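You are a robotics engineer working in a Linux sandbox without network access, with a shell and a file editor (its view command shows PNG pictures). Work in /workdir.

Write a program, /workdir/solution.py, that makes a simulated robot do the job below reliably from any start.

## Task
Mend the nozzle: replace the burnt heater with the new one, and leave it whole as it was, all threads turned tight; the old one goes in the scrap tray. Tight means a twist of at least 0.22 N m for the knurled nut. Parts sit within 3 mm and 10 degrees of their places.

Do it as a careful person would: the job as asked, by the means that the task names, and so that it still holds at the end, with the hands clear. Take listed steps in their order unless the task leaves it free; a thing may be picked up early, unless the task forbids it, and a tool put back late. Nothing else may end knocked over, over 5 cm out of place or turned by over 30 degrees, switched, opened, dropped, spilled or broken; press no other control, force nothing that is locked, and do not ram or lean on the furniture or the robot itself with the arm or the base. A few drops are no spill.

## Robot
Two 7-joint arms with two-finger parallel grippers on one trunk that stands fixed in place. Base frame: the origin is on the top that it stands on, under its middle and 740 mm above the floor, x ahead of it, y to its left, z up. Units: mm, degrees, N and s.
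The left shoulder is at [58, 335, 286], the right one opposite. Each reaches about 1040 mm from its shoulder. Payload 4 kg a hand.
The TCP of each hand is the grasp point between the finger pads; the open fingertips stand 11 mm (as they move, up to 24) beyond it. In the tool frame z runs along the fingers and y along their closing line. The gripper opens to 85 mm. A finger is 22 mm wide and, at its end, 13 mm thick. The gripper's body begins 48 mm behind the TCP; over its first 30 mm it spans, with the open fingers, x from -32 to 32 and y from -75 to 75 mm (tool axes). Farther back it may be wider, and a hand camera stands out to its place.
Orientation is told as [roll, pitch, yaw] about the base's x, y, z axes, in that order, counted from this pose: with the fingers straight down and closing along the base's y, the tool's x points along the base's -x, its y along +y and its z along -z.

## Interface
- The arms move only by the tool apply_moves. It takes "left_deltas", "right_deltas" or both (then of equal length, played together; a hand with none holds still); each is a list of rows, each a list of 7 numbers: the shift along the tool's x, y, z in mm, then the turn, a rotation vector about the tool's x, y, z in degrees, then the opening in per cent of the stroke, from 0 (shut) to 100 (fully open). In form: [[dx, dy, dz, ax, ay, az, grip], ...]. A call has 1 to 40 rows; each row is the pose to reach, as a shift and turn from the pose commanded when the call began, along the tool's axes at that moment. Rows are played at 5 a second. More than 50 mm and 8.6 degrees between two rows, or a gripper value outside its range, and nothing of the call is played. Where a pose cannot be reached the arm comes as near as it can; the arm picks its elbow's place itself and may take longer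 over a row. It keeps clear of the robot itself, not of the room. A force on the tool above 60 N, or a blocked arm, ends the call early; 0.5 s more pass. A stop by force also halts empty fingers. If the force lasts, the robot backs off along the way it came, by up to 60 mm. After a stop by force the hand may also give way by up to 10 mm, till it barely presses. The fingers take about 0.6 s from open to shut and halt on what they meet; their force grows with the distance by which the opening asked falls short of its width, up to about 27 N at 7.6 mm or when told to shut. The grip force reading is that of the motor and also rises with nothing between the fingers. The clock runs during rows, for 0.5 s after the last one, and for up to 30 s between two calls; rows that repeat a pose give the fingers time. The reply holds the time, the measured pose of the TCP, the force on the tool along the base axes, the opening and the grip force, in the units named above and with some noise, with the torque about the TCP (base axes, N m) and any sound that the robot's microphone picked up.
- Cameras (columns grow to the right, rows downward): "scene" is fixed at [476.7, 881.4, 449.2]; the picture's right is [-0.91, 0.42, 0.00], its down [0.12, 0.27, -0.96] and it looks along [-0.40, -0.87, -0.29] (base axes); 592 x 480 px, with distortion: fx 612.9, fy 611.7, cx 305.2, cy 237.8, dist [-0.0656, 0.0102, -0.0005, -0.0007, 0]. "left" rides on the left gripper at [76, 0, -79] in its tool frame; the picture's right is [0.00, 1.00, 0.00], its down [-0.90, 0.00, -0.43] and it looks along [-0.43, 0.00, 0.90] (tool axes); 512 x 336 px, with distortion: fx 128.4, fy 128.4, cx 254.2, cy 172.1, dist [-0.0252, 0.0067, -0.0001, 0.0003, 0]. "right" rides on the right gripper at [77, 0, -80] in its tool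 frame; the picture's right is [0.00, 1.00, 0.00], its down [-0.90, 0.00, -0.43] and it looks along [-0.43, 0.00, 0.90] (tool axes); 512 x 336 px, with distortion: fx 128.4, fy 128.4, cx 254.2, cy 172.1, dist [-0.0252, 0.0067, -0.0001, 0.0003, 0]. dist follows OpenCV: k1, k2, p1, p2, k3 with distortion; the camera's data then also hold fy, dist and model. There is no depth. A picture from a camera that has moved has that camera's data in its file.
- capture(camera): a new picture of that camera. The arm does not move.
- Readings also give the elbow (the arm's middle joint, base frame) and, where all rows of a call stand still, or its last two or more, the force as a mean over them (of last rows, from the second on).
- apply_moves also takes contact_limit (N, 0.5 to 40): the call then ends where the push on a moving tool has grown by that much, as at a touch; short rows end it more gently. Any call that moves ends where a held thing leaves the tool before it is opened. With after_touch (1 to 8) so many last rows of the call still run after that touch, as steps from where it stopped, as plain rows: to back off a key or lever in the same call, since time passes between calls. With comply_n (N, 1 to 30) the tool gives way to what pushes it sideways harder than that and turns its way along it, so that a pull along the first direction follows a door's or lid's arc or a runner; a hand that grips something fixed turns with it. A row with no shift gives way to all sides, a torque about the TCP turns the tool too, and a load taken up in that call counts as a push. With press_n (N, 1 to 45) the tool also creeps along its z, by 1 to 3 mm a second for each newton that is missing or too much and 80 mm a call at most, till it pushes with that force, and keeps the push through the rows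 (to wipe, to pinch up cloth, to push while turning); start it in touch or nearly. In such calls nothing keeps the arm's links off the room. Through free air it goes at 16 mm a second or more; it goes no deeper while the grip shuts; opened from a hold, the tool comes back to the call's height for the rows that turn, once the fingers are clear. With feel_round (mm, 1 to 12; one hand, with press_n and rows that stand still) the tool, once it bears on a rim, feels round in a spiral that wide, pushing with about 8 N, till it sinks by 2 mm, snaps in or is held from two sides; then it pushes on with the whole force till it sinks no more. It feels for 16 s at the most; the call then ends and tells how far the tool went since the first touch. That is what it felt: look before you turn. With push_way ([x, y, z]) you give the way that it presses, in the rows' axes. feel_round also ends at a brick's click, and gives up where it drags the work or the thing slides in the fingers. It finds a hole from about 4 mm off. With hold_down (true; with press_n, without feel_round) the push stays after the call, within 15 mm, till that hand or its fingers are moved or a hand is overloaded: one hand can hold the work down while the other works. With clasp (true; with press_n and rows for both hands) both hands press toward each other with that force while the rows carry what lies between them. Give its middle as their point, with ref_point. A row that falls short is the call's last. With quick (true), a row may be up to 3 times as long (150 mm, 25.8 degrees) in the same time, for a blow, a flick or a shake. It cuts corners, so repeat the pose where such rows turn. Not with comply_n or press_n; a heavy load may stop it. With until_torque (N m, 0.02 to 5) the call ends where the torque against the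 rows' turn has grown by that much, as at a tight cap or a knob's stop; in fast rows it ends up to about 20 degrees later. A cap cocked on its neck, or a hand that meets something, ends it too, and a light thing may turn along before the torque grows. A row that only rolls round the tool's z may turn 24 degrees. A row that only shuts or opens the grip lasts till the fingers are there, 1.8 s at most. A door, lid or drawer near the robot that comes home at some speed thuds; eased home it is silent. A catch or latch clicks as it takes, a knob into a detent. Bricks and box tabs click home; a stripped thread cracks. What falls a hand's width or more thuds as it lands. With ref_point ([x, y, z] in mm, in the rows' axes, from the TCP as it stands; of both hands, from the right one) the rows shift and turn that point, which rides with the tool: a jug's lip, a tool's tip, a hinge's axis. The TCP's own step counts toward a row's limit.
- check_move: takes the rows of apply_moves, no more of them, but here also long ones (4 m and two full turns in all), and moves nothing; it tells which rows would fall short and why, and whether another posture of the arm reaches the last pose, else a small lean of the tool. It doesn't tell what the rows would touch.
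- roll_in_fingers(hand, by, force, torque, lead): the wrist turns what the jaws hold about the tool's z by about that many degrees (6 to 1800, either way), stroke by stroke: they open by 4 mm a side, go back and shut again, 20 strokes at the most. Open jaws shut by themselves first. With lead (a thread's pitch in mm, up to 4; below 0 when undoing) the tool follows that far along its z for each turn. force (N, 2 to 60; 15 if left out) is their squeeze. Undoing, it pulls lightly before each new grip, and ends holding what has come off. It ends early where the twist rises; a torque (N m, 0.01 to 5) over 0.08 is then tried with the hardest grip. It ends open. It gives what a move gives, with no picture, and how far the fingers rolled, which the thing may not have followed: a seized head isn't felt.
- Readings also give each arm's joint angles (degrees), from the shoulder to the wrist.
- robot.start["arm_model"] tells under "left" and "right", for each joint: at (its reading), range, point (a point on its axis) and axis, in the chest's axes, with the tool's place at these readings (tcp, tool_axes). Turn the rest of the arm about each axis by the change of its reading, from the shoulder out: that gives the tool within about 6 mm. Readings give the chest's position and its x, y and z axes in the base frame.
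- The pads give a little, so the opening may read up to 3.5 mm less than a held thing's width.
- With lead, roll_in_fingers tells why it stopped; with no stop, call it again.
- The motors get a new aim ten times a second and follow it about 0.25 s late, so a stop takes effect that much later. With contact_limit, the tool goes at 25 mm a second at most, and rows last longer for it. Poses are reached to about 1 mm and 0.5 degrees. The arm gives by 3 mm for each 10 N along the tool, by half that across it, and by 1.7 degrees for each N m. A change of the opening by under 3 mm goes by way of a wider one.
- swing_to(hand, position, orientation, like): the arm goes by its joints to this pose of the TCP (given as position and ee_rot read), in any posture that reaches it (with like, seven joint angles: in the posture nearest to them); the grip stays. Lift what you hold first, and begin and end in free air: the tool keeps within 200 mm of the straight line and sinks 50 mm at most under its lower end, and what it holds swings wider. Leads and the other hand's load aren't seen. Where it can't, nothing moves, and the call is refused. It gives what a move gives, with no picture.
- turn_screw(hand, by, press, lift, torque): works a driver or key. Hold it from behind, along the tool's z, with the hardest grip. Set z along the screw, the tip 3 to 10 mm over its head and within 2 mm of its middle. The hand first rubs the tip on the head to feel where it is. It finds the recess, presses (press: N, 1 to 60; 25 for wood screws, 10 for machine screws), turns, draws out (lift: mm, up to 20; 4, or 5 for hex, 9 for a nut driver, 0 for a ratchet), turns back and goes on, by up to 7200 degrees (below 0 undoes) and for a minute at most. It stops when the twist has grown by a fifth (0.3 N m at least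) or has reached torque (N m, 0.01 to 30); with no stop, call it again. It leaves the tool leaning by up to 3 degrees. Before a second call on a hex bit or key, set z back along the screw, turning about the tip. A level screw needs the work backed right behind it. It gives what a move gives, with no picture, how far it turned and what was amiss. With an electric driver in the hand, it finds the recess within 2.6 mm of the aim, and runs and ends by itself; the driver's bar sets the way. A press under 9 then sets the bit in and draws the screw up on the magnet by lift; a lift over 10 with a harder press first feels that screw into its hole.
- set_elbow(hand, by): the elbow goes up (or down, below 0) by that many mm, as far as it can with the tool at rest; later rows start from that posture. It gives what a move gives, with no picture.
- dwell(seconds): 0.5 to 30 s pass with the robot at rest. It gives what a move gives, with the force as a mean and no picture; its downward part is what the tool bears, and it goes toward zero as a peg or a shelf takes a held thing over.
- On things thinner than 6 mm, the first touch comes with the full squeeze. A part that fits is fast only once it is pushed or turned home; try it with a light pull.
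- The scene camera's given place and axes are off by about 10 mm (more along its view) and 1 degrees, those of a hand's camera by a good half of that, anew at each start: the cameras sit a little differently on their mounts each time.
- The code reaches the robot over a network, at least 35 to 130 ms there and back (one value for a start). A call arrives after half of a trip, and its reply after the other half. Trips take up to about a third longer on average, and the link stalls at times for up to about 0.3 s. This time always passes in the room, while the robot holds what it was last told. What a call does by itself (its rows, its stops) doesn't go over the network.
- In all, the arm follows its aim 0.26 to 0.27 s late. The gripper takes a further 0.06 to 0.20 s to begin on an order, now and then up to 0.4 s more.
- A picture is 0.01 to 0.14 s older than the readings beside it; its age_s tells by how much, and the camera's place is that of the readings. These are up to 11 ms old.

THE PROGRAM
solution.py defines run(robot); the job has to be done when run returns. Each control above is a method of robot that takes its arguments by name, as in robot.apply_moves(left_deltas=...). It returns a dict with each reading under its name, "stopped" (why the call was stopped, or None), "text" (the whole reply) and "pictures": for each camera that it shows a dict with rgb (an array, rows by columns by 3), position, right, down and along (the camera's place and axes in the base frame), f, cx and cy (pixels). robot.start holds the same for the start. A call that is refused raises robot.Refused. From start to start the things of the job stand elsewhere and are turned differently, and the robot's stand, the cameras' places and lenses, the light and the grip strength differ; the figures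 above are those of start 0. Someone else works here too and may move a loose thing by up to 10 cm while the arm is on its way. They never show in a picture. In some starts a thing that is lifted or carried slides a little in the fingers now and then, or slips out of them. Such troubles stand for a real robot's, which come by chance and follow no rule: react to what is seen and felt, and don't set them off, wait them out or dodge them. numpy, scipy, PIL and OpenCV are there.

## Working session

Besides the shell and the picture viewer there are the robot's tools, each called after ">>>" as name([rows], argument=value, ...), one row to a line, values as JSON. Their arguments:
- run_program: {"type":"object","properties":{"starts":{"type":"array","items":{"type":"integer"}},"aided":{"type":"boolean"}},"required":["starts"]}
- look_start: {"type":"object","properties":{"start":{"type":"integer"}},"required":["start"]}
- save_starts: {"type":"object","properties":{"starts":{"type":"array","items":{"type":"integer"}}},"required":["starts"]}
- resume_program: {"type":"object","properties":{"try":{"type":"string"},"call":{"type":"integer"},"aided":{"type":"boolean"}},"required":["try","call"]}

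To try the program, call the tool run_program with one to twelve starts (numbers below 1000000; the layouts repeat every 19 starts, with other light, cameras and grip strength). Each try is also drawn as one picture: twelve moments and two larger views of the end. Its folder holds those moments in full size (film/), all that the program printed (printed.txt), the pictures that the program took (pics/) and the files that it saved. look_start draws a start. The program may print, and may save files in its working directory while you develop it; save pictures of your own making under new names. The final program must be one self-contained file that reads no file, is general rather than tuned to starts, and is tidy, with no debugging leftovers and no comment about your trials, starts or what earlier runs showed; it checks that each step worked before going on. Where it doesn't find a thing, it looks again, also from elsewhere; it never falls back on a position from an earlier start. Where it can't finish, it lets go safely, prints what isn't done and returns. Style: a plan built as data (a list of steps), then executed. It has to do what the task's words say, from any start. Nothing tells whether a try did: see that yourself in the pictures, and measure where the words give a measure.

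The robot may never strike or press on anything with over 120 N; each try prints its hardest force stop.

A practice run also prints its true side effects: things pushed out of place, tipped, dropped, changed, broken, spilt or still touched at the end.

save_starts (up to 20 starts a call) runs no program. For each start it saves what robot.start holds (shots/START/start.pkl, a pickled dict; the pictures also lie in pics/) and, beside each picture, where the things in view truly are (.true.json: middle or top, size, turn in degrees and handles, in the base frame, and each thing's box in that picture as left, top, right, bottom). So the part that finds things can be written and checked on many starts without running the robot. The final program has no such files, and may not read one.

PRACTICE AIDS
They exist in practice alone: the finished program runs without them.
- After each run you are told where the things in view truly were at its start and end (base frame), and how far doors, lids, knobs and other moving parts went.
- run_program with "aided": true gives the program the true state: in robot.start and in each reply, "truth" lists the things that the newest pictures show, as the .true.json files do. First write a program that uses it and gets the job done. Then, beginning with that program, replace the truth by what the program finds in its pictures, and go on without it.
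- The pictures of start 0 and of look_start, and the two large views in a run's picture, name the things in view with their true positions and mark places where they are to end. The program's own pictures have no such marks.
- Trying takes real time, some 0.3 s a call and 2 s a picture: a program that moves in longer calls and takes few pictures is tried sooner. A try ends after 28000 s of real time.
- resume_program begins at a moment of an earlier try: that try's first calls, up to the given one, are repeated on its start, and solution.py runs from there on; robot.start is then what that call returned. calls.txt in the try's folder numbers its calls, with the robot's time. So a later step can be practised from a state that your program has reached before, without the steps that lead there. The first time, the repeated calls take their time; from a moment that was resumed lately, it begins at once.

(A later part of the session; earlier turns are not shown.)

```bash
cd /workdir && cat src/a_geom.py src/b_vision.py src/c_things.py
```

```text
"""Mend the nozzle: swap its burnt heater for the new one and put it together again.

Lengths are in mm, angles in degrees, and poses are 4 x 4 matrices in the robot's base frame.
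"""
from collections import namedtuple
from itertools import islice, product

import cv2
import numpy as np
from scipy.spatial.transform import Rotation


class Trouble(Exception):
    """A step did not work out."""


# ---------------------------------------------------------------- geometry

def spin(axis, degrees):
    """Rotation about 'x', 'y' or 'z' as a pose; an array of angles gives an array of poses."""
    angle = np.radians(degrees)
    i, j = {'x': (1, 2), 'y': (2, 0), 'z': (0, 1)}[axis]
    pose = np.tile(np.eye(4), np.shape(angle) + (1, 1))
    pose[..., i, i] = pose[..., j, j] = np.cos(angle)
    pose[..., j, i] = np.sin(angle)
    pose[..., i, j] = -np.sin(angle)
    return pose


def at(x=0.0, y=0.0, z=0.0, yaw=0.0):
    """Upright pose at a point; arrays give an array of poses."""
    x, y, z, yaw = np.broadcast_arrays(x, y, z, yaw)
    pose = spin('z', yaw)
    pose[..., :3, 3] = np.stack([x, y, z], -1)
    return pose


def twist(step):
    """Pose from a shift and a rotation vector; rows of them give an array of poses."""
    step = np.asarray(step, float)
    pose = at(*step.T[:3])
    pose[..., :3, :3] = Rotation.from_rotvec(step[..., 3:], degrees=True).as_matrix()
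    return pose


def step_between(start, end):
    """Shift and rotation vector that lead from one pose to another, in the first one's axes."""
    relative = np.linalg.inv(start) @ end
    return np.r_[relative[:3, 3], Rotation.from_matrix(relative[:3, :3]).as_rotvec(degrees=True)]


def carry(pose, points):
    """Points given in a pose's frame, in the base frame."""
    return np.asarray(points, float) @ np.swapaxes(pose[..., :3, :3], -1, -2) + pose[..., None, :3, 3]


def place_of(pose):
    return pose[..., :3, 3]


def yaw_of(pose):
    """Heading of a pose, taken from its y axis so that a tilt about that axis leaves it alone."""
    return np.degrees(np.arctan2(-pose[..., 0, 1], pose[..., 1, 1]))


def raised(pose, height):
    return at(z=height) @ pose


def wrap(degrees):
    return (degrees + 180.0) % 360.0 - 180.0


def norm(vectors):
    return np.sqrt(dot(vectors, vectors))


def unit(vectors):
    return vectors / np.maximum(norm(vectors), 1e-9)[..., None]


def dot(a, b):
    return np.einsum('...i,...i->...', a, b)


def tool_pose(x, y, z, yaw, tilt=0.0):
    """Tool pointing down, its camera looking towards yaw; tilt leans the wrist that way."""
    return at(x, y, z, yaw) @ spin('y', tilt + 180.0)


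def tool_numbers(pose):
    """The inverse of tool_pose."""
    level = spin('z', -yaw_of(pose)) @ pose
    return np.r_[place_of(pose), yaw_of(pose), np.degrees(np.arctan2(-level[0, 2], -level[2, 2]))]


Solid = namedtuple('Solid', 'pose half radius')


def block(pose, low, high):
    low, high = np.array(low, float), np.array(high, float)
    return Solid(pose @ at(*(low + high) / 2), (high - low) / 2, 0.0)


def drum(pose, radius, bottom, top):
    return Solid(pose @ at(z=(bottom + top) / 2), np.array([0, 0, (top - bottom) / 2]), radius)


def rod(start, end, radius):
    start, end = np.array(start, float), np.array(end, float)
    x, y, z = end - start
    pose = at(*start, np.degrees(np.arctan2(y, x))) @ spin('y', np.degrees(np.arctan2(np.hypot(x, y), z)))
    return drum(pose, radius, 0, norm(end - start))


def placed(solids, pose):
    return [solid._replace(pose=pose @ solid.pose) for solid in solids]


def distance_to(solids, points):
    """Distance from each point to the nearest solid, negative inside."""
    def corner(a, b):
        return np.sqrt(np.maximum(a, 0) ** 2 + np.maximum(b, 0) ** 2) + np.minimum(np.maximum(a, b), 0)

    poses, half, radius = (np.array(column, np.float32) for column in zip(*solids))
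    frames = np.linalg.inv(poses)
    flat = np.reshape(points, (-1, 3)).astype(np.float32).T
    x, y, z = (np.abs(frames[:, k, :3] @ flat + frames[:, k, 3:]) - half[:, k, None] for k in range(3))
    return corner(corner(x, y) - radius[:, None], z).min(0).reshape(np.shape(points)[:-1])


# ---------------------------------------------------------------- the robot's body

STROKE = 85.0
UPPER_ARM, FOREARM, HAND = 420.8, 314.3, 309.5
FINGERS_DOWN, CAMERA = spin('y', 180.0), at(76, 0, -79)
MAST = [drum(at(), 48, 0, 95), block(at(), (-112, -30, 90), (70, 30, 116)),
        rod((0, 0, 110), (-190, 0, 1000), 19)]


def fingertip(width):
    """How far the fingertips stand beyond the TCP at this opening."""
    return 57.15 * np.sqrt(1 - (width / 114.3 - 0.103) ** 2) - 32.85


def hand_balls(width):
    """Balls (x, y, z, radius) in the tool frame that cover the hand at this opening."""
    tip, half = fingertip(width), width / 2
    finger = [(-5, half + 6, tip - 7, 8), (5, half + 6, tip - 7, 8), (0, half + 6, tip - 20, 13),
              (0, half + 9, tip - 35, 15), (0, half + 16, tip - 52, 19), (0, 57, -64, 29), (52, 22, -168, 26)]
    body = [(0, 0, -z, 43) for z in (88, 125, 165, 205, 245, 280)]
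    cameras = [(80, -14, -90, 22), (80, 14, -90, 22), (55, 0, -108, 14), (-38, 0, -100, 25)]
    return np.array(finger + [(x, -y, z, r) for x, y, z, r in finger] + body + cameras, float)


def posture(shoulder, poses, swivel=0.0):
    """Joint angles, elbows and wrists for tool poses, the elbow swung from upright by swivel."""
    side = np.sign(shoulder[1])
    wrist = place_of(poses) - HAND * poses[..., :3, 2]
    span = norm(wrist - shoulder)[..., None]
    out = (wrist - shoulder) / span
    up = unit(np.array([0, 0, 1.0]) - out[..., 2:] * out)
    up = np.cos(np.radians(swivel)) * up + np.sin(np.radians(swivel)) * np.cross(out, up)
    along = np.clip((UPPER_ARM ** 2 - FOREARM ** 2 + span ** 2) / (2 * span), -UPPER_ARM + 0.01, UPPER_ARM - 0.01)
    upper = along * out + np.sqrt(UPPER_ARM ** 2 - along ** 2) * up
    lower = wrist - shoulder - upper

    def aim(frame, direction, prefer):
        """Roll and bend that point a frame's z along a direction, the roll within 90 degrees of prefer."""
        x, y, z = np.moveaxis(np.einsum('...ji,...j->...i', frame[..., :3, :3], direction), -1, 0)
        roll, bend = np.degrees(np.arctan2(y, x)), np.degrees(np.arctan2(np.hypot(x, y), z))
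        flip = np.abs(wrap(roll - prefer)) > 90 if prefer is not None else False
        roll, bend = wrap(roll + 180 * flip), np.where(flip, -bend, bend)
        return frame @ spin('z', roll) @ spin('y', bend), roll, bend

    frame, q1, q2 = aim(np.eye(4), upper, np.degrees(np.arctan2(out[..., 1], out[..., 0])))
    frame, q3, q4 = aim(frame, lower, None)
    frame, q5, q6 = aim(frame, poses[..., :3, 2], 0.0)
    q7 = wrap(yaw_of(np.swapaxes(frame, -1, -2) @ poses) - 180)
    joints = np.stack([-side * q1, q2, side * q3, q4, side * q5, q6, side * q7], -1)
    return joints, shoulder + upper, wrist


def joint_room(joints):
    """Degrees left to the nearest joint's comfortable limit, or to where the elbow or the wrist would bend backwards."""
    limits = np.array([165, 100, 165, 143, 165, 112, 150])
    wrist_bend = joints[..., 5] * np.cos(np.radians(joints[..., 4]))
    return np.min([np.min(limits - np.abs(joints), -1), joints[..., 3] - 20, wrist_bend - 8], 0)


def arm_solids(shoulder, elbow, tool):
    wrist = place_of(tool @ at(z=-HAND))
    joints = [drum(at(*point), radius, -radius, radius) for point, radius in ((elbow, 62), (wrist, 52))]
    return joints + [rod(shoulder, elbow, 52), rod(elbow, wrist, 48), drum(tool, 45, -HAND, -60)]


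def finger_solids(tool, width):
    tip, half = fingertip(width), width / 2
    finger = [block(at(), (-13, half - 1, tip - 45), (13, half + 15, tip + 2)),
              block(at(), (-21, half + 3, -60), (21, half + 35, tip - 36))]
    return placed(finger + placed(finger, at(yaw=180)) + [block(at(), (-32, -70, -80), (32, 70, -48))], tool)


def hand_solids(tool, width):
    return [block(tool, (-62, -75, -185), (105, 75, -45)),
            block(tool, (-15, -width / 2 - 25, -50), (15, width / 2 + 25, fingertip(width)))]


def pedestal(shoulder):
    foot = at(*shoulder[:2])
    return [drum(foot, 47, 0, 230), block(foot, (-56, -26, 0), (0, 26, 135)), drum(foot, 56, 230, 330)]


# ---------------------------------------------------------------- pictures

def ramp(values, low, high):
    return np.clip((values - low) / (high - low), 0, 1)


class View:
    """A picture, sorted by colour, with its camera's pose and what of the robot may block its sight."""

    def __init__(self, camera, picture, mount, blockers):
        self.camera, self.picture, self.blockers = camera, picture, blockers
        frame = at(*picture['position'])
        frame[:3, :3] = np.transpose([picture[axis] for axis in ('right', 'down', 'along')])
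        self.frame = frame @ mount
        rgb = picture['rgb'].astype(np.float32)
        self.rgb = rgb / np.median(rgb[:len(rgb) // 2 + 20].reshape(-1, 3), 0).clip(20)
        red, green, blue = cv2.split(self.rgb)
        bright = self.rgb.max(-1)
        shades = {'blue': blue - np.maximum(red, green),
                  'red': red - np.maximum(green, blue) - np.maximum(green - blue, 0),
                  'yellow': np.minimum(red, green) - blue}
        self.maps = {name: ramp(shade / (bright + 0.15), 0.1, 0.3) for name, shade in shades.items()}
        self.maps['black'] = ramp(bright, 0.65, 0.4)
        self.maps['white'] = 2 * self.rgb.min(-1)
        self.maps['dark'] = -2 * np.log(self.rgb.mean(-1) + 0.05)

    def pixels(self, points):
        """Columns and rows of points given in the camera's frame, and which of them are in the picture."""
        picture, depth = self.picture, np.maximum(points[..., 2], 1)
        k1, k2, p1, p2, k3 = (float(k) for k in picture['dist'])
        x, y = points[..., 0] / depth, points[..., 1] / depth
        r2 = np.minimum(x * x + y * y, 9)
        stretch = 1 + r2 * (k1 + r2 * (k2 + r2 * k3))
        u = float(picture['f']) * (x * stretch + 2 * p1 * x * y + p2 * (r2 + 2 * x * x)) + float(picture['cx'])
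        v = float(picture['fy']) * (y * stretch + 2 * p2 * x * y + p1 * (r2 + 2 * y * y)) + float(picture['cy'])
        rows, columns = self.rgb.shape[:2]
        return u, v, (depth > 20) & (u > 1) & (u < columns - 2) & (v > 1) & (v < rows - 2)


def sample(image, pixels):
    u, v = (np.float32(along) for along in pixels[:2])
    return cv2.remap(image, u, v, cv2.INTER_LINEAR, borderMode=cv2.BORDER_REPLICATE)


def in_sight(eyes, points, solids):
    """Which points no solid hides from their eyes."""
    way = eyes - points
    steps = np.minimum.outer(np.r_[4:160:6, 160:700:18], norm(way) - 30)
    return np.min(distance_to(solids, points + steps[..., None] * unit(way)), 0) > -1.0


def blobs(views, colour, size, centre, reach):
    """Points at the centre's height where the views show a patch of a colour and size, the clearest first."""
    steps = np.arange(-reach, reach + 1, 5.0)
    grid = centre + np.stack(np.broadcast_arrays(steps[:, None], steps, 0), -1)
    tint = 0.0
    for view in views:
        pixels = view.pixels(carry(np.linalg.inv(view.frame), grid))
        tint = tint + sample(view.maps[colour], pixels) * pixels[2]
    patch = cv2.GaussianBlur(tint, (0, 0), size / 8) - cv2.GaussianBlur(tint, (0, 0), size / 4)
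    peaks = (patch == cv2.dilate(patch, np.ones((7, 7)))) & (patch > 0.02) & (norm(grid - centre) < reach)
    return grid[peaks][np.argsort(-patch[peaks])]


# ---------------------------------------------------------------- matching shapes to pictures

Prism = namedtuple('Prism', 'pose rim normals height colour')
Model = namedtuple('Model', 'prisms hiding')
UP = np.array([0, 0, 1.0])


def round_prism(radius, bottom, top, colour, count=28):
    normals = spin('z', np.arange(count) * 360 / count)[:, :3, 0]
    return Prism(at(z=bottom), radius * normals, normals, top - bottom, colour)


def box_prism(low, high, colour, pose=np.eye(4), count=7):
    half, sides = np.subtract(high, low) / 2, spin('z', np.arange(0, 360, 90))[:, :3]
    rim = [(side[:, 0] + share * side[:, 1]) * half for side in sides for share in np.linspace(-0.8, 0.8, count)]
    return Prism(pose @ at(*(low + half)[:2], low[2]), np.array(rim), sides[..., 0].repeat(count, 0), 2 * half[2], colour)


def edges(prism, eyes):
    """For each eye: points on a prism's edges, unit steps outwards across the sight, and the edges' kinds.

    The kind is the number of faces seen at the edge: 0 for a hidden one, 1 on the outline and 2 inside it.
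    A prism without height is a shape on a surface, seen from above only.
    """
    eyes = eyes[:, None]
    side_seen = (dot(eyes - prism.rim, prism.normals) > 0).astype(int) * bool(prism.height)
    along = np.cross(UP, prism.normals)
    pieces = [(prism.rim + prism.height * UP, along, side_seen + (eyes[..., 2] > prism.height))]
    if prism.height:
        pieces.append((prism.rim, along, side_seen + (eyes[..., 2] < 0)))
    radius = norm(prism.rim)
    if np.ptp(radius) < 0.01 and prism.height > 20:
        distance = np.maximum(norm(eyes[..., :2]), radius[0])
        turn = np.arctan2(eyes[..., 1], eyes[..., 0]) + np.repeat([1, -1], 5) * np.arccos(radius[0] / distance)
        flanks = radius[0] * np.stack([np.cos(turn), np.sin(turn), 0 * turn], -1)
        pieces.append((flanks + np.tile(np.linspace(0.1, 0.9, 5), 2)[:, None] * prism.height * UP, UP,
                       (distance > radius[0] + 9) + np.zeros(10, int)))
    kinds = np.hstack([kind for *_, kind in pieces])
    points, along = (np.hstack([np.broadcast_to(piece[k], piece[2].shape + (3,)) for piece in pieces]) for k in (0, 1))
    across = unit(np.cross(points - eyes, along))
    return points, across * np.sign(dot(across, points - prism.height / 2 * UP))[..., None], kinds


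def match(model, poses, view, solids, scale=0.0, by_colour=0.0, mounts=np.eye(4)):
    """How well a model agrees with a view at each pose: the summed agreement of its edge points, and their weight.

    Each point compares the picture a step (scale, in mm) inside the edge with that a step outside,
    by plain contrast and, to the share by_colour, by the prism's colour. Solids hide points as for the first pose.
    """
    total = weight = np.zeros(len(poses))
    solids = solids + placed(model.hiding, poses[0]) + view.blockers
    for prism in model.prisms:
        to_camera = np.linalg.inv(view.frame @ mounts) @ poses @ prism.pose
        eyes = place_of(np.linalg.inv(to_camera))
        points, outward, kinds = edges(prism, eyes)
        if not kinds.any():
            continue
        step = outward * np.maximum(scale, 0.8 * to_camera[:, 2, 3] / view.picture['f'])[:, None, None]
        inner, outer = view.pixels(carry(to_camera, points - step)), view.pixels(carry(to_camera, points + step))
        first = poses[0] @ prism.pose
        weights = np.array([0, 1, 0.5 * (1 - by_colour)])[kinds] * outer[2]
        weights *= in_sight(carry(first, eyes[:1]), carry(first, points[0]), solids)
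        contrast = norm(sample(view.rgb, inner) - sample(view.rgb, outer))
        agreement = contrast / (contrast + 0.25)
        if prism.colour and by_colour:
            tint = sample(view.maps[prism.colour], inner) - sample(view.maps[prism.colour], outer)
            agreement += by_colour * (kinds == 1) * (np.clip(tint, -1, 1) - agreement)
        total, weight = total + np.sum(weights * agreement, -1), weight + np.sum(weights, -1)
    return np.array([total, weight])


def climb(score, spread, rounds, count):
    """Search for the best offsets by sampling ever more narrowly round the best ones so far.

    score(offsets, progress) rates the rows of offsets; the first row is the present guess.
    """
    chance, mean, cover = np.random.default_rng(0), np.zeros(len(spread)), np.diag(np.square(spread))
    weights = np.log((count // 4 + 1) / np.arange(1, count // 4 + 1))
    weights /= weights.sum()
    for progress in np.linspace(0, 1, rounds):
        steps = chance.multivariate_normal(0 * mean, cover, count // 2)
        steps = np.vstack([0 * mean, steps, -steps])
        best = steps[np.argsort(-score(mean + steps, progress))[:len(weights)]]
        mean, cover = mean + weights @ best, 0.3 * cover + 0.7 * (weights * best.T) @ best
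    return mean


def fit(model, pose, views, solids, doubt, about, mount_doubt=(0,) * 6):
    """Refine a pose, and the mount of the views' camera. Returns both.

    The doubts tell how far each may be off, as a shift and a turn: the pose in the frame given as about.
    """
    spread = np.r_[doubt, mount_doubt].astype(float)
    free = np.count_nonzero(spread)

    def moved(offsets):
        return about @ twist(offsets[..., :6]) @ np.linalg.inv(about) @ pose, twist(offsets[..., 6:])

    def score(offsets, progress):
        poses, mounts = moved(offsets)
        scale = 1.2 * max(*doubt[:3], *mount_doubt[:3]) * max(0, 1 - 2 * progress) ** 1.5
        by_colour = float(np.interp(progress, (0.3, 0.6), (0.8, 0)))
        agreement = sum(match(model, poses, view, solids, scale, by_colour, mounts)[0] for view in views)
        return agreement - 0.25 * np.sum(np.square(offsets / np.maximum(spread, 1e-3)), -1)

    return moved(climb(score, spread, 8 + 3 * free, 22 * free))


def rating(model, pose, views, solids, mount=np.eye(4)):
    """How clearly the views show a model at a pose, from 0 to 1; it counts for less when little is in sight."""
    total, weight = sum(match(model, pose[None], view, solids, 1.5, 0.5, mount) for view in views)[:, 0]
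    return total / (weight + 6)


def find(model, stances, views, solids, origin, reach, comb_at=None):
    """Search within reach of an origin for a model that rests in one of the stances. Returns its rating and pose.

    It is tried at patches of its colour and, if a point comb_at is given, everywhere round that.
    """
    body = model.prisms[0]
    size, middles = norm(body.rim).mean(), place_of(stances @ body.pose @ at(z=body.height / 2))
    shifts = size / 4 * np.array([(x, y, 0) for x in (0, -1, 1, -2, 2) for y in (0, -1, 1, -2, 2)])

    def free(points):
        return [point for point in points if distance_to(solids, point) > 0]

    hints = []
    if body.colour:
        hints += free(blobs(views, body.colour, size, np.r_[origin[:2], middles[0, 2]], reach)[:40])[:10]
    if comb_at is not None:
        grid = 1.25 * size * np.array([(x, y, 0) for x in range(-9, 10) for y in range(-9, 10)])
        hints += free(np.r_[comb_at[:2], middles[0, 2]] + grid[norm(grid) < 160])
    guesses, recent = [], views if comb_at is None else views[-3:]
    for hint in hints:
        poses = np.concatenate(at(*(hint + shifts[:, None] - middles).T[:2]) @ stances[:, None])
        totals = sum(match(model, poses, view, solids, size / 5, 0.8)[0] for view in recent)
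        guesses.append((totals.max(), poses[np.argmax(totals)]))
    found = [(0.0, None)]
    for _, pose in sorted(guesses, key=lambda guess: -guess[0])[:3]:
        middle = at(*place_of(pose @ body.pose @ at(z=body.height / 2)))
        pose, _ = fit(model, pose, views, solids, (size / 6, size / 6, 0, 0, 0, 7 * (len(stances) > 1)), middle)
        found.append((rating(model, pose, views, solids), pose))
    return max(found, key=lambda guess: guess[0])


# ---------------------------------------------------------------- the things of the job

POST_TOP = 152.0
PLATE, TRAY, TRAY_FLOOR = (50.0, 60.0, 12.0), (75.0, 60.0, 30.0), 4.0
PLUG_REACH = 44.0
HOLE_ROWS = (35.0, 46.3)
PITCH, THREAD_TURN, NUT_HOME = 1.5, 1470.0, 119.0


class Thing:
    """A thing on the bench: how it looks, how it may rest, the solids to keep clear of, and where it is."""

    def __init__(self, name, model, shape, place='bench', clarity=0.3):
        self.name, self.model, self.shape, self.place = name, model, shape, place
        self.clarity = clarity  # the least rating at which it counts as seen
        self.stances = at(yaw=np.arange(0, 360, 15))
        self.pose, self.lost = None, True

    @property
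    def fallen(self):
        return self.pose[2, 2] < 0.5

    def middle(self, pose):
        body = self.model.prisms[0]
        return place_of(pose @ body.pose @ at(z=body.height / 2))


def nozzle():
    """The post on its blue plate, x towards the fork that takes the heater's plug."""
    plate = (-PLATE[0], -PLATE[1], 0), PLATE
    flange, fork = drum(at(), 29, 0, 50), block(at(), (0, -14, 42), (42, 14, 66))
    stack = [drum(at(), 25.5, 50, 118), drum(at(), 18.5, 119, 135), drum(at(), 11, 135, POST_TOP)]
    model = Model([box_prism(*plate, 'blue'), round_prism(25.8, 110, 118.6, 'red', 36)], [flange, fork] + stack)
    return Thing('nozzle', model, [block(at(), *plate), flange, fork, drum(at(), 15, 0, POST_TOP)], 'post')


def scrap_tray():
    x, y, z = TRAY
    walls = [block(at(yaw=turn), (long - 4, -short, 0), (long, short, z))
             for turn, long, short in ((0, x, y), (90, y, x), (180, x, y), (270, y, x))]
    return Thing('scrap tray', Model([box_prism((-x, -y, 0), TRAY, 'red')], []), walls)


def leaflet():
    """The leaning board with its blue picture, and the stores behind it; the origin is mid-foot, y points back."""
    face = spin('x', 62)
    model = Model([box_prism((65, 18, 0), (188, 125, 0), 'blue', face),
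                   box_prism((-210, 0, 0), (210, 297, 0), 'white', face, 9)], [])
    shape = [block(face, (-216, 0, -40), (216, 306, 6)), block(at(), (-216, 0, 0), (216, 200, 10)),
             block(at(), (-600, 150, 0), (600, 500, 270))]
    return Thing('leaflet', model, shape, clarity=0.21)


class Part(Thing):
    """A round part that fits over the post. Its pose is the middle of its foot, x towards its plug or slot."""

    def __init__(self, name, radius, bore, height, seat, colour, key='', plug_colour='', place='post'):
        rim = height - 1.2  # the edges are rounded
        self.radius, self.height, self.seat, self.key = radius, height, seat, key
        if colour:
            top = [round_prism(bore, rim, rim, '', 20)]
        else:  # bare steel shows by its bright rim
            top = [round_prism(bore, rim, rim, 'dark'), round_prism(radius - 0.2, rim, rim, 'white')]
        bottom = [prism._replace(pose=self.end_over_end(at()) @ prism.pose) for prism in top]
        model = Model([round_prism(radius - 0.2, 0, rim, colour), *top, *bottom], [])
        plug = [block(at(), (0, -8, 3), (PLUG_REACH, 8, 19))] * (key == 'plug')
        super().__init__(name, model, [drum(at(), radius, 0, height)] + plug, place, 0.3 if colour else 0.4)
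        self.plug_colour, self.seated, self.tumbled = plug_colour, place == 'post', False
        self.leeway = 6.0 if key == 'plug' or name == 'nut' else 11.0  # less than the height of its lowest catch
        self.reach, self.clear_opening = PLUG_REACH if plug else radius, 2 * radius + 22
        self.stances = np.concatenate([[at()], at(z=radius, yaw=np.arange(0, 180, 15)) @ spin('y', 90)])

    def balls(self, pose):
        """Balls that cover the part at a pose."""
        around = [(x * self.radius / 2, y * self.radius / 2, z) for x in (-1, 1) for y in (-1, 1)
                  for z in (6, self.height - 6)]
        points = around + [(PLUG_REACH - 10, 0, 10)] * (self.key == 'plug')
        return np.c_[carry(pose, points), np.full(len(points), 12.0)]

    def plug_face(self, pose):
        """Model of that face of the plug which looks up at a pose."""
        face = max(at(z=11) @ spin('x', (0, 90, 180, 270)), key=lambda face: (pose @ face)[2, 2])
        return Model([box_prism((22, -8, 8), (37, 8, 8), self.plug_colour, face, 5)], [drum(at(), 21.5, 0, 50)])

    def end_over_end(self, pose):
        return pose @ at(z=self.height) @ spin('x', 180)

    def grip(self, tilt):
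        """Tool pose that holds the part when it stands at the origin, the camera looking along x."""
        tip = fingertip(2 * self.radius)
        lowest = max(POST_TOP - 43 - tip - self.seat - 8 * abs(np.sin(np.radians(tilt))), 1.8)
        edge = 11.0 if tilt >= 0 else -11.0
        return tool_pose(edge * np.cos(np.radians(2 * tilt)), 0, lowest, 0, tilt) @ at(edge, 0, -tip)

    def fallen_frame(self):
        """Upright frame in which a quarter turn about y, from x to z, brings the fallen part nearer to standing."""
        x, y, _ = self.pose[:3, 0 if self.pose[2, 2] < -0.5 else 2]
        return at(*self.middle(self.pose), np.degrees(np.arctan2(y, x)))

    def fallen_grip(self, turn, tilt):
        """Tool pose, in the frame of the fallen part, that holds it across near the end that is or will be up."""
        from_end = min(13, self.height / 2)
        point = place_of(self.pose @ at(z=from_end if self.pose[2, 2] < -0.5 else self.height - from_end))
        tool = tool_pose(*point, yaw_of(self.fallen_frame()) + turn, tilt) @ at(z=8 - fingertip(2 * self.radius))
        return np.linalg.inv(self.pose) @ tool

    def stance_after(self, turn):
        """The pose of the fallen part when it has been turned by 0 or 90 degrees and rests at the origin."""
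        stance = spin('y', -turn) @ np.linalg.inv(self.fallen_frame()) @ self.pose
        return raised(stance, self.height / 2 if abs(stance[2, 2]) > 0.5 else self.radius)


def things_of_the_job():
    things = [nozzle(), scrap_tray(), leaflet(),
              Part('nut', 18.5, 12.6, 15.0, NUT_HOME + PITCH * THREAD_TURN / 360, 'yellow'),
              Part('ring', 26.0, 12.6, 9.0, 110.0, 'red'),
              Part('guard', 26.0, 21.8, 60.0, 50.0, '', 'slot'),
              Part('burnt heater', 20.5, 15.5, 50.0, 50.0, 'black', 'plug'),
              Part('new heater', 20.5, 15.5, 50.0, 50.0, 'yellow', 'plug', 'white', 'bench')]
    return {thing.name: thing for thing in things}
```

```bash
cd /workdir && cat src/d_arm.py src/e_plan.py
```

```text
# ---------------------------------------------------------------- moving one arm

SWING_HEIGHT = 400.0
NO_ROUTE, FELL_SHORT = 'there is no clear way', 'the arm fell short'


def rows_between(start, end):
    """How many rows of a travel lie between poses given as polar numbers (see Arm.polar)."""
    out, around, up, turn, tilt = (end - start).T
    arc = np.maximum(start[..., 0], end[..., 0]) * np.radians(around)
    return np.maximum(np.sqrt(out ** 2 + up ** 2 + arc ** 2) / 30, np.hypot(around + turn, tilt) / 7.5)


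class Arm:
    """One arm: its readings, its commanded pose, the part it holds and that part's pose in the tool frame."""

    def __init__(self, robot, name, readings):
        self.robot, self.name, self.readings = robot, name, readings
        x, y, _ = robot.start['arm_model'][name]['point'][0]
        self.shoulder = np.array([x, y, 0.0]) + robot.start['chest position']
        self.side = np.sign(y)
        self.aim = self.pose
        self.opening = STROKE
        self.part = self.hold = None

    def reading(self, what):
        return np.array(self.readings[f'{self.name}_{what}'], float)

    @property
    def pose(self):
        pose = at(*self.reading('position'))
        pose[:3, :3] = Rotation.from_euler('xyz', self.reading('ee_rot'), degrees=True).as_matrix()
        return pose @ FINGERS_DOWN

    @property
    def width(self):
        return float(self.reading('grip_width'))

    @property
    def load(self):
        return [self.part.balls(self.hold)] if self.part else []

    @property
    def clear_width(self):
        """The opening for looking round."""
        return self.width if self.part else 65.0

    @property
    def wrist_flipped(self):
        """Whether the wrist is bent backwards; only a swing brings it round again."""
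        return self.reading('joint angles')[5] < 0

    def grips(self, part):
        return -5 < self.width - 2 * part.radius < 2.5

    def rest_pose(self):
        return tool_pose(-30, self.side * 670, 450, 180 + self.side * 90)

    def high_poses(self):
        """Poses high over the bench, from its middle round to the arm's rest."""
        return [tool_pose(330, self.side * 100, SWING_HEIGHT, 180 - self.side * 10),
                tool_pose(330, self.side * 450, SWING_HEIGHT, 180 + self.side * 10), self.rest_pose()]

    def rows(self, poses, openings):
        percent = np.clip(np.broadcast_to(openings, len(poses)) / STROKE * 100, 0, 100)
        rows, turn = [], np.zeros(3)
        for pose, grip in zip(poses, percent):
            shift, short = np.split(step_between(self.aim, pose), 2)
            turn = min(short, short - 360 * unit(short), key=lambda way: norm(way - turn))
            rows.append(np.r_[shift, turn, grip].tolist())
        return {f'{self.name}_deltas': rows}

    def play(self, poses, openings=None, **options):
        """Run through the poses, one row each. Returns why the robot stopped early, or None."""
        openings = np.broadcast_to(self.opening if openings is None else openings, len(poses))
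        for first in range(0, len(poses), 40):
            batch, grips = poses[first:first + 40], openings[first:first + 40]
            reply = self.robot.apply_moves(**self.rows(batch, grips), **options)
            self.readings.update(reply)
            stopped = reply['stopped']
            miss = step_between(batch[-1], self.pose)
            if not stopped and (norm(miss[:3]) > 5 or norm(miss[3:]) > 4):
                stopped = FELL_SHORT
            if stopped:
                self.aim = self.aim_after_stop(batch, stopped)
                return stopped
            self.aim, self.opening = batch[-1], float(grips[-1])
        return None

    def aim_after_stop(self, poses, why):
        if "row's line" not in why:
            return self.pose
        ends = np.concatenate([[self.aim], poses])
        start, leg = place_of(ends[:-1]), np.diff(place_of(ends), axis=0)
        share = np.clip(dot(place_of(self.pose) - start, leg) / np.maximum(dot(leg, leg), 1e-9), 0, 1)
        row = np.argmin(norm(start + share[:, None] * leg - place_of(self.pose)))
        return ends[row] @ twist(step_between(ends[row], ends[row + 1]) * share[row])

    def line(self, goal, mm=30.0, degrees=8.0):
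        step = step_between(self.aim, goal)
        count = int(np.ceil(max(norm(step[:3]) / mm, norm(step[3:]) / degrees, 1)))
        return [self.aim @ twist(step * k / count) for k in range(1, count + 1)]

    def go(self, goal, mm=30.0, **options):
        """Straight move. Returns why the robot stopped early, or None."""
        return self.play(self.line(goal, mm), **options)

    def touch_down(self, goal):
        """Go down to a pose, and a little beyond, till something touches. Returns how far above the pose that is."""
        start = self.aim[2, 3] - goal[2, 3]
        heights = np.r_[np.arange(start - 2, 9, -5.0), np.arange(min(start - 1, 8), -15, -2.0)]
        if self.play(at(z=heights) @ goal, contact_limit=5) == FELL_SHORT:
            raise Trouble(f'the {self.name} arm cannot go down there')
        return self.pose[2, 3] - goal[2, 3]

    def set_opening(self, width):
        self.play([self.aim] * 3, width)

    def let_go(self, width, retreat):
        self.part = None
        self.play([self.aim] * 3 + self.line(retreat, 15), width)

    def can_follow(self, poses, opening, depth):
        """Whether the robot finds room for itself along the poses, and straight down from the last by a depth."""
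        poses = [*poses[::-1][::len(poses) // 36 + 1][::-1], *raised(poses[-1], -depth * np.array([0.3, 0.6, 1]))]
        return 'fall short' not in self.robot.check_move(**self.rows(poses, opening))['text']

    def swing(self, goal):
        """Go by the joints to a pose, elbow up. Returns whether the arm got there."""
        angles = Rotation.from_matrix((goal @ FINGERS_DOWN)[:3, :3]).as_euler('xyz', degrees=True)
        try:
            reply = self.robot.swing_to(hand=self.name, position=place_of(goal).tolist(), orientation=angles.tolist(),
                                        like=posture(self.shoulder, goal)[0].tolist())
        except self.robot.Refused:
            return False
        self.readings.update(reply)
        arrived = not reply['stopped'] and norm(place_of(self.pose) - place_of(goal)) < 8
        self.aim = goal if arrived else self.pose
        return arrived

    def room(self, poses, width, solids, load=()):
        """Margin at each tool pose: clearance beyond the least allowed, or room in the joints."""
        joints, elbow, wrist = posture(self.shoulder, poses)
        hand = np.vstack([hand_balls(width), *load])
        points = carry(poses, hand[:, :3])
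        high = hand[:, 2] < -55
        bench = np.min(points[..., high, 2] - hand[high, 3], -1)
        share = np.linspace(0, 1, 7)[:, None]
        forearm = wrist[..., None, :] + share * (elbow - wrist)[..., None, :]
        upper_arm = elbow[..., None, :] + 0.7 * share * (self.shoulder - elbow)[..., None, :]
        points = np.concatenate([points, forearm], -2)
        gaps = distance_to(solids, points) - np.r_[hand[:, 3], np.full(7, 48)]
        others = [solid for solid in solids if norm((place_of(solid.pose) - self.shoulder)[:2]) > 40]
        clearance = np.minimum(np.min(gaps, -1), np.min(distance_to(others, upper_arm), -1) - 56)
        return np.minimum(np.minimum(clearance, bench - 8), 2 * joint_room(joints))

    def polar(self, pose):
        """A tool pose as seen from the shoulder: distance, bearing, height, turn of the wrist and tilt."""
        x, y, z, yaw, tilt = tool_numbers(pose) - np.r_[self.shoulder[:2], 0, 0, 0]
        bearing = np.degrees(np.arctan2(y, x))
        return np.array([np.hypot(x, y), bearing, z, wrap(yaw - bearing - 180), tilt])

    def path(self, corners, step=1.0):
        """Tool poses along the legs between corners given as polar numbers, so many rows apart."""
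        numbers = []
        for start, end in zip(corners, corners[1:]):
            count = int(np.ceil(rows_between(start, end) / step))
            numbers += [start + (end - start) * k / count for k in range(1, count + 1)]
        distance, bearing, z, turn, tilt = np.transpose(numbers or corners[-1:])
        x, y = self.shoulder[:2, None] + distance * [np.cos(np.radians(bearing)), np.sin(np.radians(bearing))]
        return tool_pose(x, y, z, bearing + 180 + turn, tilt)

    def routes(self, goal, width, solids):
        """Clear paths to a pose: plain ones over the top first, then those that a random search finds."""
        ends, load = np.array([self.aim, goal]), self.load
        room_at_ends = self.room(ends, width, solids, load)
        start, end = self.polar(self.aim), self.polar(goal)

        def clear(*corners):
            poses = self.path(corners, 0.4)
            away = norm(place_of(poses[:, None] - ends))
            needed = np.minimum(np.min(np.minimum(room_at_ends - 1.5, 8) + 0.08 * away, -1), 18)
            return np.all(self.room(poses, width, solids, load) >= needed)

        def shortened(corners):
            skip = next(k for k in range(len(corners) - 1, 0, -1) if k == 1 or clear(corners[0], corners[k]))
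            return corners[:1] + (shortened(corners[skip:]) if skip < len(corners) - 1 else corners[-1:])

        for level in min(start[2], end[2]) + np.array([0, 12, 35, 70, 110, 160, 220]):
            leave, reach = (np.r_[e[:2], max(e[2], level), e[3:]] for e in (start, end))
            upright = [np.r_[leave[:4], 0], np.r_[reach[:4], 0]]
            for between in [[], upright][:1 + (abs(start[4]) + abs(end[4]) > 5)]:
                if clear(start, leave, *between, reach, end):
                    yield self.path([start, leave, *between, reach, end])
        chance = np.random.default_rng(0)
        low, high = np.minimum(start, end) - (100, 20, 0, 60, 10), np.maximum(start, end) + (100, 20, 200, 60, 10)
        trees = [[start]], [[end]]
        for k in range(1500):
            own, other = trees[k % 2], trees[1 - k % 2]
            target = chance.uniform(low, high)
            branch = own[np.argmin(rows_between(np.array([b[-1] for b in own]), target))]
            tip = branch[-1] + (target - branch[-1]) * min(1, chance.uniform(1, 6) / rows_between(branch[-1], target))
            if clear(branch[-1], tip):
                own.append(branch + [tip])
                twig = other[np.argmin(rows_between(np.array([b[-1] for b in other]), tip))]
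                if clear(tip, twig[-1]):
                    yield self.path(shortened((own[-1] + twig[::-1])[::1 - 2 * (k % 2)]))
                    trees = [[start]], [[end]]

    def travel(self, goal, solids, opening, depth=0.0):
        """Go on a clear path to a pose from which the arm can go down by a depth; empty fingers take the opening.

        Returns why it did not get there, or None.
        """
        width, opening = (self.width, self.opening) if self.part else (max(self.width, opening), opening)
        for poses in islice(self.routes(goal, width, solids), 6):
            if self.can_follow(poses, opening, depth):
                why = self.play(np.concatenate([poses[:-1], [goal, goal]]), opening)
                sunk = posture(self.shoulder, goal)[1][2] - self.reading('elbow')[2]
                if not why and sunk > 60:
                    self.readings.update(self.robot.set_elbow(hand=self.name, by=sunk))
                if np.abs(step_between(self.aim, self.pose)).max() > 2:
                    self.aim = self.pose
                return why
        return NO_ROUTE


# ---------------------------------------------------------------- the bench, and ways to move a part on it

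YAWS = np.arange(0.0, 360.0, 10.0)
TILTS = np.array([0.0, 15.0, -15.0, 30.0, -30.0, 45.0, 60.0])
RIGHTING_GRIPS = [(0, 45), (0, 60), (180, -45), (180, -30)]
SHIFTING_GRIPS = [(turn, tilt) for turn in (0, 180) for tilt in (0, 15, -15, 30, -30, 45, -45)]
UNEXPLORED, LOOSE_THINGS = (block(at(), (-900, -900, 0), (900, 900, top)) for top in (275, 60))
NO_WAY = -1000.0

Move = namedtuple('Move', 'score arm grip goal place')


def hover_height(pose, place):
    """How far a part has to rise from where it stands before it can go sideways."""
    return POST_TOP + 12 - pose[2, 3] if place == 'post' else 70.0


def merit(margin):
    return np.where(margin >= 1, np.minimum(margin, 24) + margin / 50, NO_WAY)


def best_of(moves, purpose):
    move = max(moves, key=lambda move: move.score, default=None)
    if move is None or move.score < NO_WAY / 2:
        raise Trouble(f'no arm has room to {purpose}')
    return move


class Bench:
    """What is known of the things on the bench, and of the room that they leave."""

    def __init__(self, arms):
        self.arms = arms
        self.worker = self.work_yaws = None
        self.things = things_of_the_job()
        self.tray, self.leaflet = self.things['scrap tray'], self.things['leaflet']
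        self.bumps, self.barred = [], []

    @property
    def post(self):
        return self.things['nozzle'].pose

    @property
    def centre(self):
        """The foot of the post or, while that is unknown, a point before the robot."""
        return np.array([100.0, 0, 0]) if self.post is None else place_of(self.post)

    def seat(self, part):
        return raised(self.post, part.seat)

    def by_post(self, point, within):
        return norm((point - self.centre)[:2]) < within

    def in_tray(self, part, pose):
        return np.all(np.abs(part.middle(np.linalg.inv(self.tray.pose) @ pose)[:2]) < TRAY[:2])

    def solids(self, without=None, over_post=False):
        """All that stands on the bench, but for one thing and, if asked, all that is on the post."""
        solids = MAST + self.bumps + [solid for arm in self.arms for solid in pedestal(arm.shoulder)]
        for thing in self.things.values():
            if not (thing is without or thing.lost or thing.place == 'hand' or (over_post and thing.place == 'post')):
                solids += placed(thing.shape, thing.pose)
        return solids

    def obstacles(self, arm, without=None, over_post=False):
        """The solids and the other arm, which is taken to be at rest."""
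        other, = (a for a in self.arms if a is not arm)
        rest = other.rest_pose()
        resting = arm_solids(other.shoulder, posture(other.shoulder, rest)[1], rest) + hand_solids(rest, STROKE)
        return self.solids(without, over_post) + resting + [UNEXPLORED] * self.leaflet.lost

    def unless_barred(self, arm, tools, margins):
        """The margins, made negative for poses like those that the arm has failed to reach."""
        for who, tool in self.barred:
            alike = (norm(place_of(tools - tool)[..., :2]) < 30) & (norm(norm((tools - tool)[..., :3, :3])) < 0.55)
            margins = np.where(alike & (who is arm), -1, margins)
        return margins

    def lookout(self, target, distance, used, arms):
        """A move to a pose from which a hand's camera sees a point, away from the camera places used so far."""
        tilts, further = TILTS[:5, None], np.array([0, 60, 160])[:, None, None]
        tools = tool_pose(*target, YAWS, tilts) @ at(z=-distance - further)
        eyes = place_of(tools @ CAMERA)
        novelty = np.min([norm(eyes - eye) / (distance + 110) for eye in used] + [np.full(eyes.shape[:3], 0.8)], 0)
        seen = in_sight(eyes, target + 0.3 * (eyes - target), self.solids())
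        cost = 0.4 * np.abs(tilts) + 0.5 * further - 60 * (novelty + seen)
        moves = []
        for arm in arms:
            margins = arm.room(tools, arm.clear_width, self.obstacles(arm) + [LOOSE_THINGS], arm.load)
            scores = merit(self.unless_barred(arm, tools, margins) - 6) - cost - 30 * (arm is not self.worker)
            moves.append(Move(scores.max(), arm, None, tools.reshape(-1, 4, 4)[np.argmax(scores)], None))
        return best_of(moves, 'look from another side')

    def margins(self, arm, part, tools, pose, place):
        """The arm's margin at tool poses that hold a part at about a pose, and on the way up from them."""
        heights = np.linspace(0, hover_height(pose, place), 3 + (place == 'post'))
        way_up = np.array([raised(tools, height) for height in heights])
        margins = arm.room(way_up, part.clear_opening, self.obstacles(arm, part, place == 'post')).min(0)
        return self.unless_barred(arm, tools, margins)

    def grip_scores(self, part, pose, place, arms, tilts):
        """How good each arm, tilt and yaw is for holding a part that stands at a pose."""
        scores = np.full((2, len(TILTS), len(YAWS)), NO_WAY)
        tools = at(*place_of(pose), YAWS) @ np.array([part.grip(tilt) for tilt in TILTS[:tilts]])[:, None]
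        for arm in arms:
            cost = 0.3 * np.abs(TILTS[:tilts, None]) + 8 * (arm is not self.worker)
            scores[self.arms.index(arm), :tilts] = merit(self.margins(arm, part, tools, pose, place)) - cost
        return scores

    def outline(self):
        """Hull of the feet of all that is known to stand on the bench."""
        circle = carry(spin('z', YAWS), [(1.0, 0, 0)])[:, 0]
        corners = np.array([(x, y, 0) for x in (-1, 1) for y in (-1, 1)])
        feet = [arm.shoulder + 47 * circle for arm in self.arms]
        feet += [48 * circle, carry(self.post, corners * PLATE), carry(self.tray.pose, corners * TRAY),
                 carry(self.leaflet.pose, corners * (210, 0, 0))]
        feet += [thing.middle(thing.pose) + 10 * circle for thing in self.things.values()
                 if isinstance(thing, Part) and thing.place == 'bench' and not thing.lost]
        return cv2.convexHull(np.vstack(feet)[:, :2].astype(np.float32))

    def spots(self, part, place):
        """Spots in the tray or on the bench where a part can stand, each with its cost, the best first."""
        if place == 'tray':
            return [(self.tray.pose @ at(x, y, TRAY_FLOOR), np.hypot(x, y) / 5) for x in (0, -20, 20) for y in (0, -6, 6)]
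        steps = np.arange(-360, 361, 12.0)
        spots = carry(self.post, [(x, y, 0) for x in steps for y in steps])
        outline = self.outline()
        inside = np.array([cv2.pointPolygonTest(outline, (x, y), True) for x, y, _ in spots]) - part.radius
        solids = self.solids(part) + [block(self.tray.pose, np.negative(TRAY), TRAY)]
        gap = np.min([distance_to(solids, spots + (0, 0, z)) for z in (3, 50, 100)], 0) - part.reach
        cost = 0.04 * norm(spots - self.centre) - 0.4 * np.minimum(gap, 32) - 0.2 * np.minimum(inside, 30)
        chosen = []
        for index in np.argsort(cost):
            if gap[index] > 10 and inside[index] > -20 and all(norm(spots[index] - spots[k]) > 30 for k in chosen):
                chosen.append(index)
        return [(at(*spots[index]), cost[index] - cost[chosen[0]]) for index in chosen[:45]]

    def settings_down(self, part, takings, place, stance, onward=()):
        """The moves begun as takings, ended in a stance at a place, with room there for one of the onward grips."""
        moves = []
        for spot, cost in self.spots(part, place):
            goals = spot @ at(yaw=YAWS) @ stance
            after = [self.margins(arm, part, goals @ grip, spot, place) for arm, grip in product(self.arms, onward)]
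            for first, arm, grip, _, _ in takings:
                margins = np.minimum(self.margins(arm, part, goals @ grip, spot, place), np.max(after or [np.inf], 0))
                scores = merit(margins) - cost - np.abs(wrap(yaw_of(goals @ grip) - yaw_of(arm.aim))) / 90
                score = min(scores.max(), first) + (scores.max() + first) / 10 - 5 * (arm is not self.worker)
                moves.append(Move(score, arm, grip, goals[np.argmax(scores)], place))
        return moves

    def move_from_hand(self, arm, place):
        """The best move for a part that is held already: to the tray if that is its place, or else to the bench."""
        part, taking = arm.part, Move(30, arm, np.linalg.inv(arm.hold), None, None)
        stance = part.stance_after(0) if part.fallen else np.eye(4)
        moves = [move._replace(score=move.score + 100 * (where == place))
                 for where in ['bench'] + ['tray'] * (place == 'tray')
                 for move in self.settings_down(part, [taking], where, stance)]
        return best_of(moves, f'put the {part.name} down')

    def righting_move(self, part):
        """The best move that turns a fallen part towards standing, or else takes it to where there is room for that."""
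        righting, shifting = ([part.fallen_grip(*grip) for grip in grips] for grips in (RIGHTING_GRIPS, SHIFTING_GRIPS))
        moves = []
        for turn, grips, onward in (90, righting, []), (0, shifting, righting):
            takings = [Move(merit(self.margins(arm, part, part.pose @ grip, part.pose, 'bench')), arm, grip, None, None)
                       for arm, grip in product(self.arms, grips)]
            takings = [taking for taking in takings if taking.score > 0]
            moves += self.settings_down(part, takings, 'bench', part.stance_after(turn), onward)
            if any(move.score > 0 for move in moves):
                break
        return best_of(moves, f'stand the {part.name} up')

    def goals(self, part, place):
        """Where the part may end, each with the scores of the grips there."""
        if place == 'post':
            return [(self.seat(part), self.grip_scores(part, self.seat(part), place, [self.worker], 1))]
        arms, tilts = (self.arms, len(TILTS)) if place == 'tray' else ([self.worker], 1)
        return [(spot, self.grip_scores(part, spot, place, arms, tilts) - cost) for spot, cost in self.spots(part, place)]

    def next_move(self, part, place):
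        """The best move that brings a part to its place, or else to a spot from which it can be brought there."""
        def hops(start, end):
            """Scores by turn of the part, arm, tilt and yaw at the start."""
            turns = np.arange(len(YAWS))
            return np.array([np.minimum(start, np.roll(end, -k, -1)) - abs(wrap(YAWS[k])) / 90 for k in turns])

        def best(scores, goal, goal_place):
            turn, arm, tilt, yaw = np.unravel_index(np.argmax(scores), scores.shape)
            grip = spin('z', YAWS[yaw] - yaw_of(part.pose)) @ part.grip(TILTS[tilt])
            if not (keyed and goal_place == 'post'):
                goal = at(*place_of(goal), yaw_of(part.pose) + YAWS[turn])
            return Move(scores.max(), self.arms[arm], grip, goal, goal_place)

        if part.fallen:
            return self.righting_move(part)
        keyed = bool(part.key) and place == 'post'
        needed = round((yaw_of(self.post) - yaw_of(part.pose)) / 10) % len(YAWS)
        allowed = np.where(keyed & (np.arange(len(YAWS)) != needed), NO_WAY, 0.0)
        arms = [self.worker] if part.place == 'post' else self.arms
        start = self.grip_scores(part, part.pose, part.place, arms, len(TILTS))
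        goals = self.goals(part, place)
        moves = [best(hops(start, end) + allowed[:, None, None, None], goal, place) for goal, end in goals]
        if max(move.score for move in moves) < 0:
            ends = np.max([end for _, end in goals], 0)
            for spot, cost in self.spots(part, 'bench'):
                middle = self.grip_scores(part, spot, 'bench', self.arms, len(TILTS))
                onward = hops(middle, ends).max((1, 2, 3))
                onward = np.roll(onward[::-1], needed + 1) if keyed else np.full(len(YAWS), onward.max())
                first = hops(start, middle)
                both = np.minimum(first, onward[:, None, None, None]) + (first + onward[:, None, None, None]) / 10
                moves.append(best(both - cost / 2 - 14, spot, 'bench'))
        return best_of(moves, f'bring the {part.name} to the {place}')

    def choose_worker(self):
        """Take the arm with the most room at the post, and note the yaws through which it can turn there."""
        nut, home, runs = self.things['nut'], raised(self.post, NUT_HOME), []
        tools = at(*place_of(home), YAWS) @ nut.grip(0)
        for arm in self.arms:
            margins = np.minimum(self.margins(arm, nut, tools, home, 'post'), 40)
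            runs += [(arm, first, np.roll(margins, -k)[:count])
                     for k, first in enumerate(YAWS) for count in range(6, 28)]
        self.worker, first, margins = max(runs, key=lambda run: np.sum(run[2]) if min(run[2]) >= 4 else min(run[2]))
        if min(margins) < 1:
            raise Trouble('neither arm has room to work on the nozzle')
        self.work_yaws = first + YAWS[:len(margins)]
```

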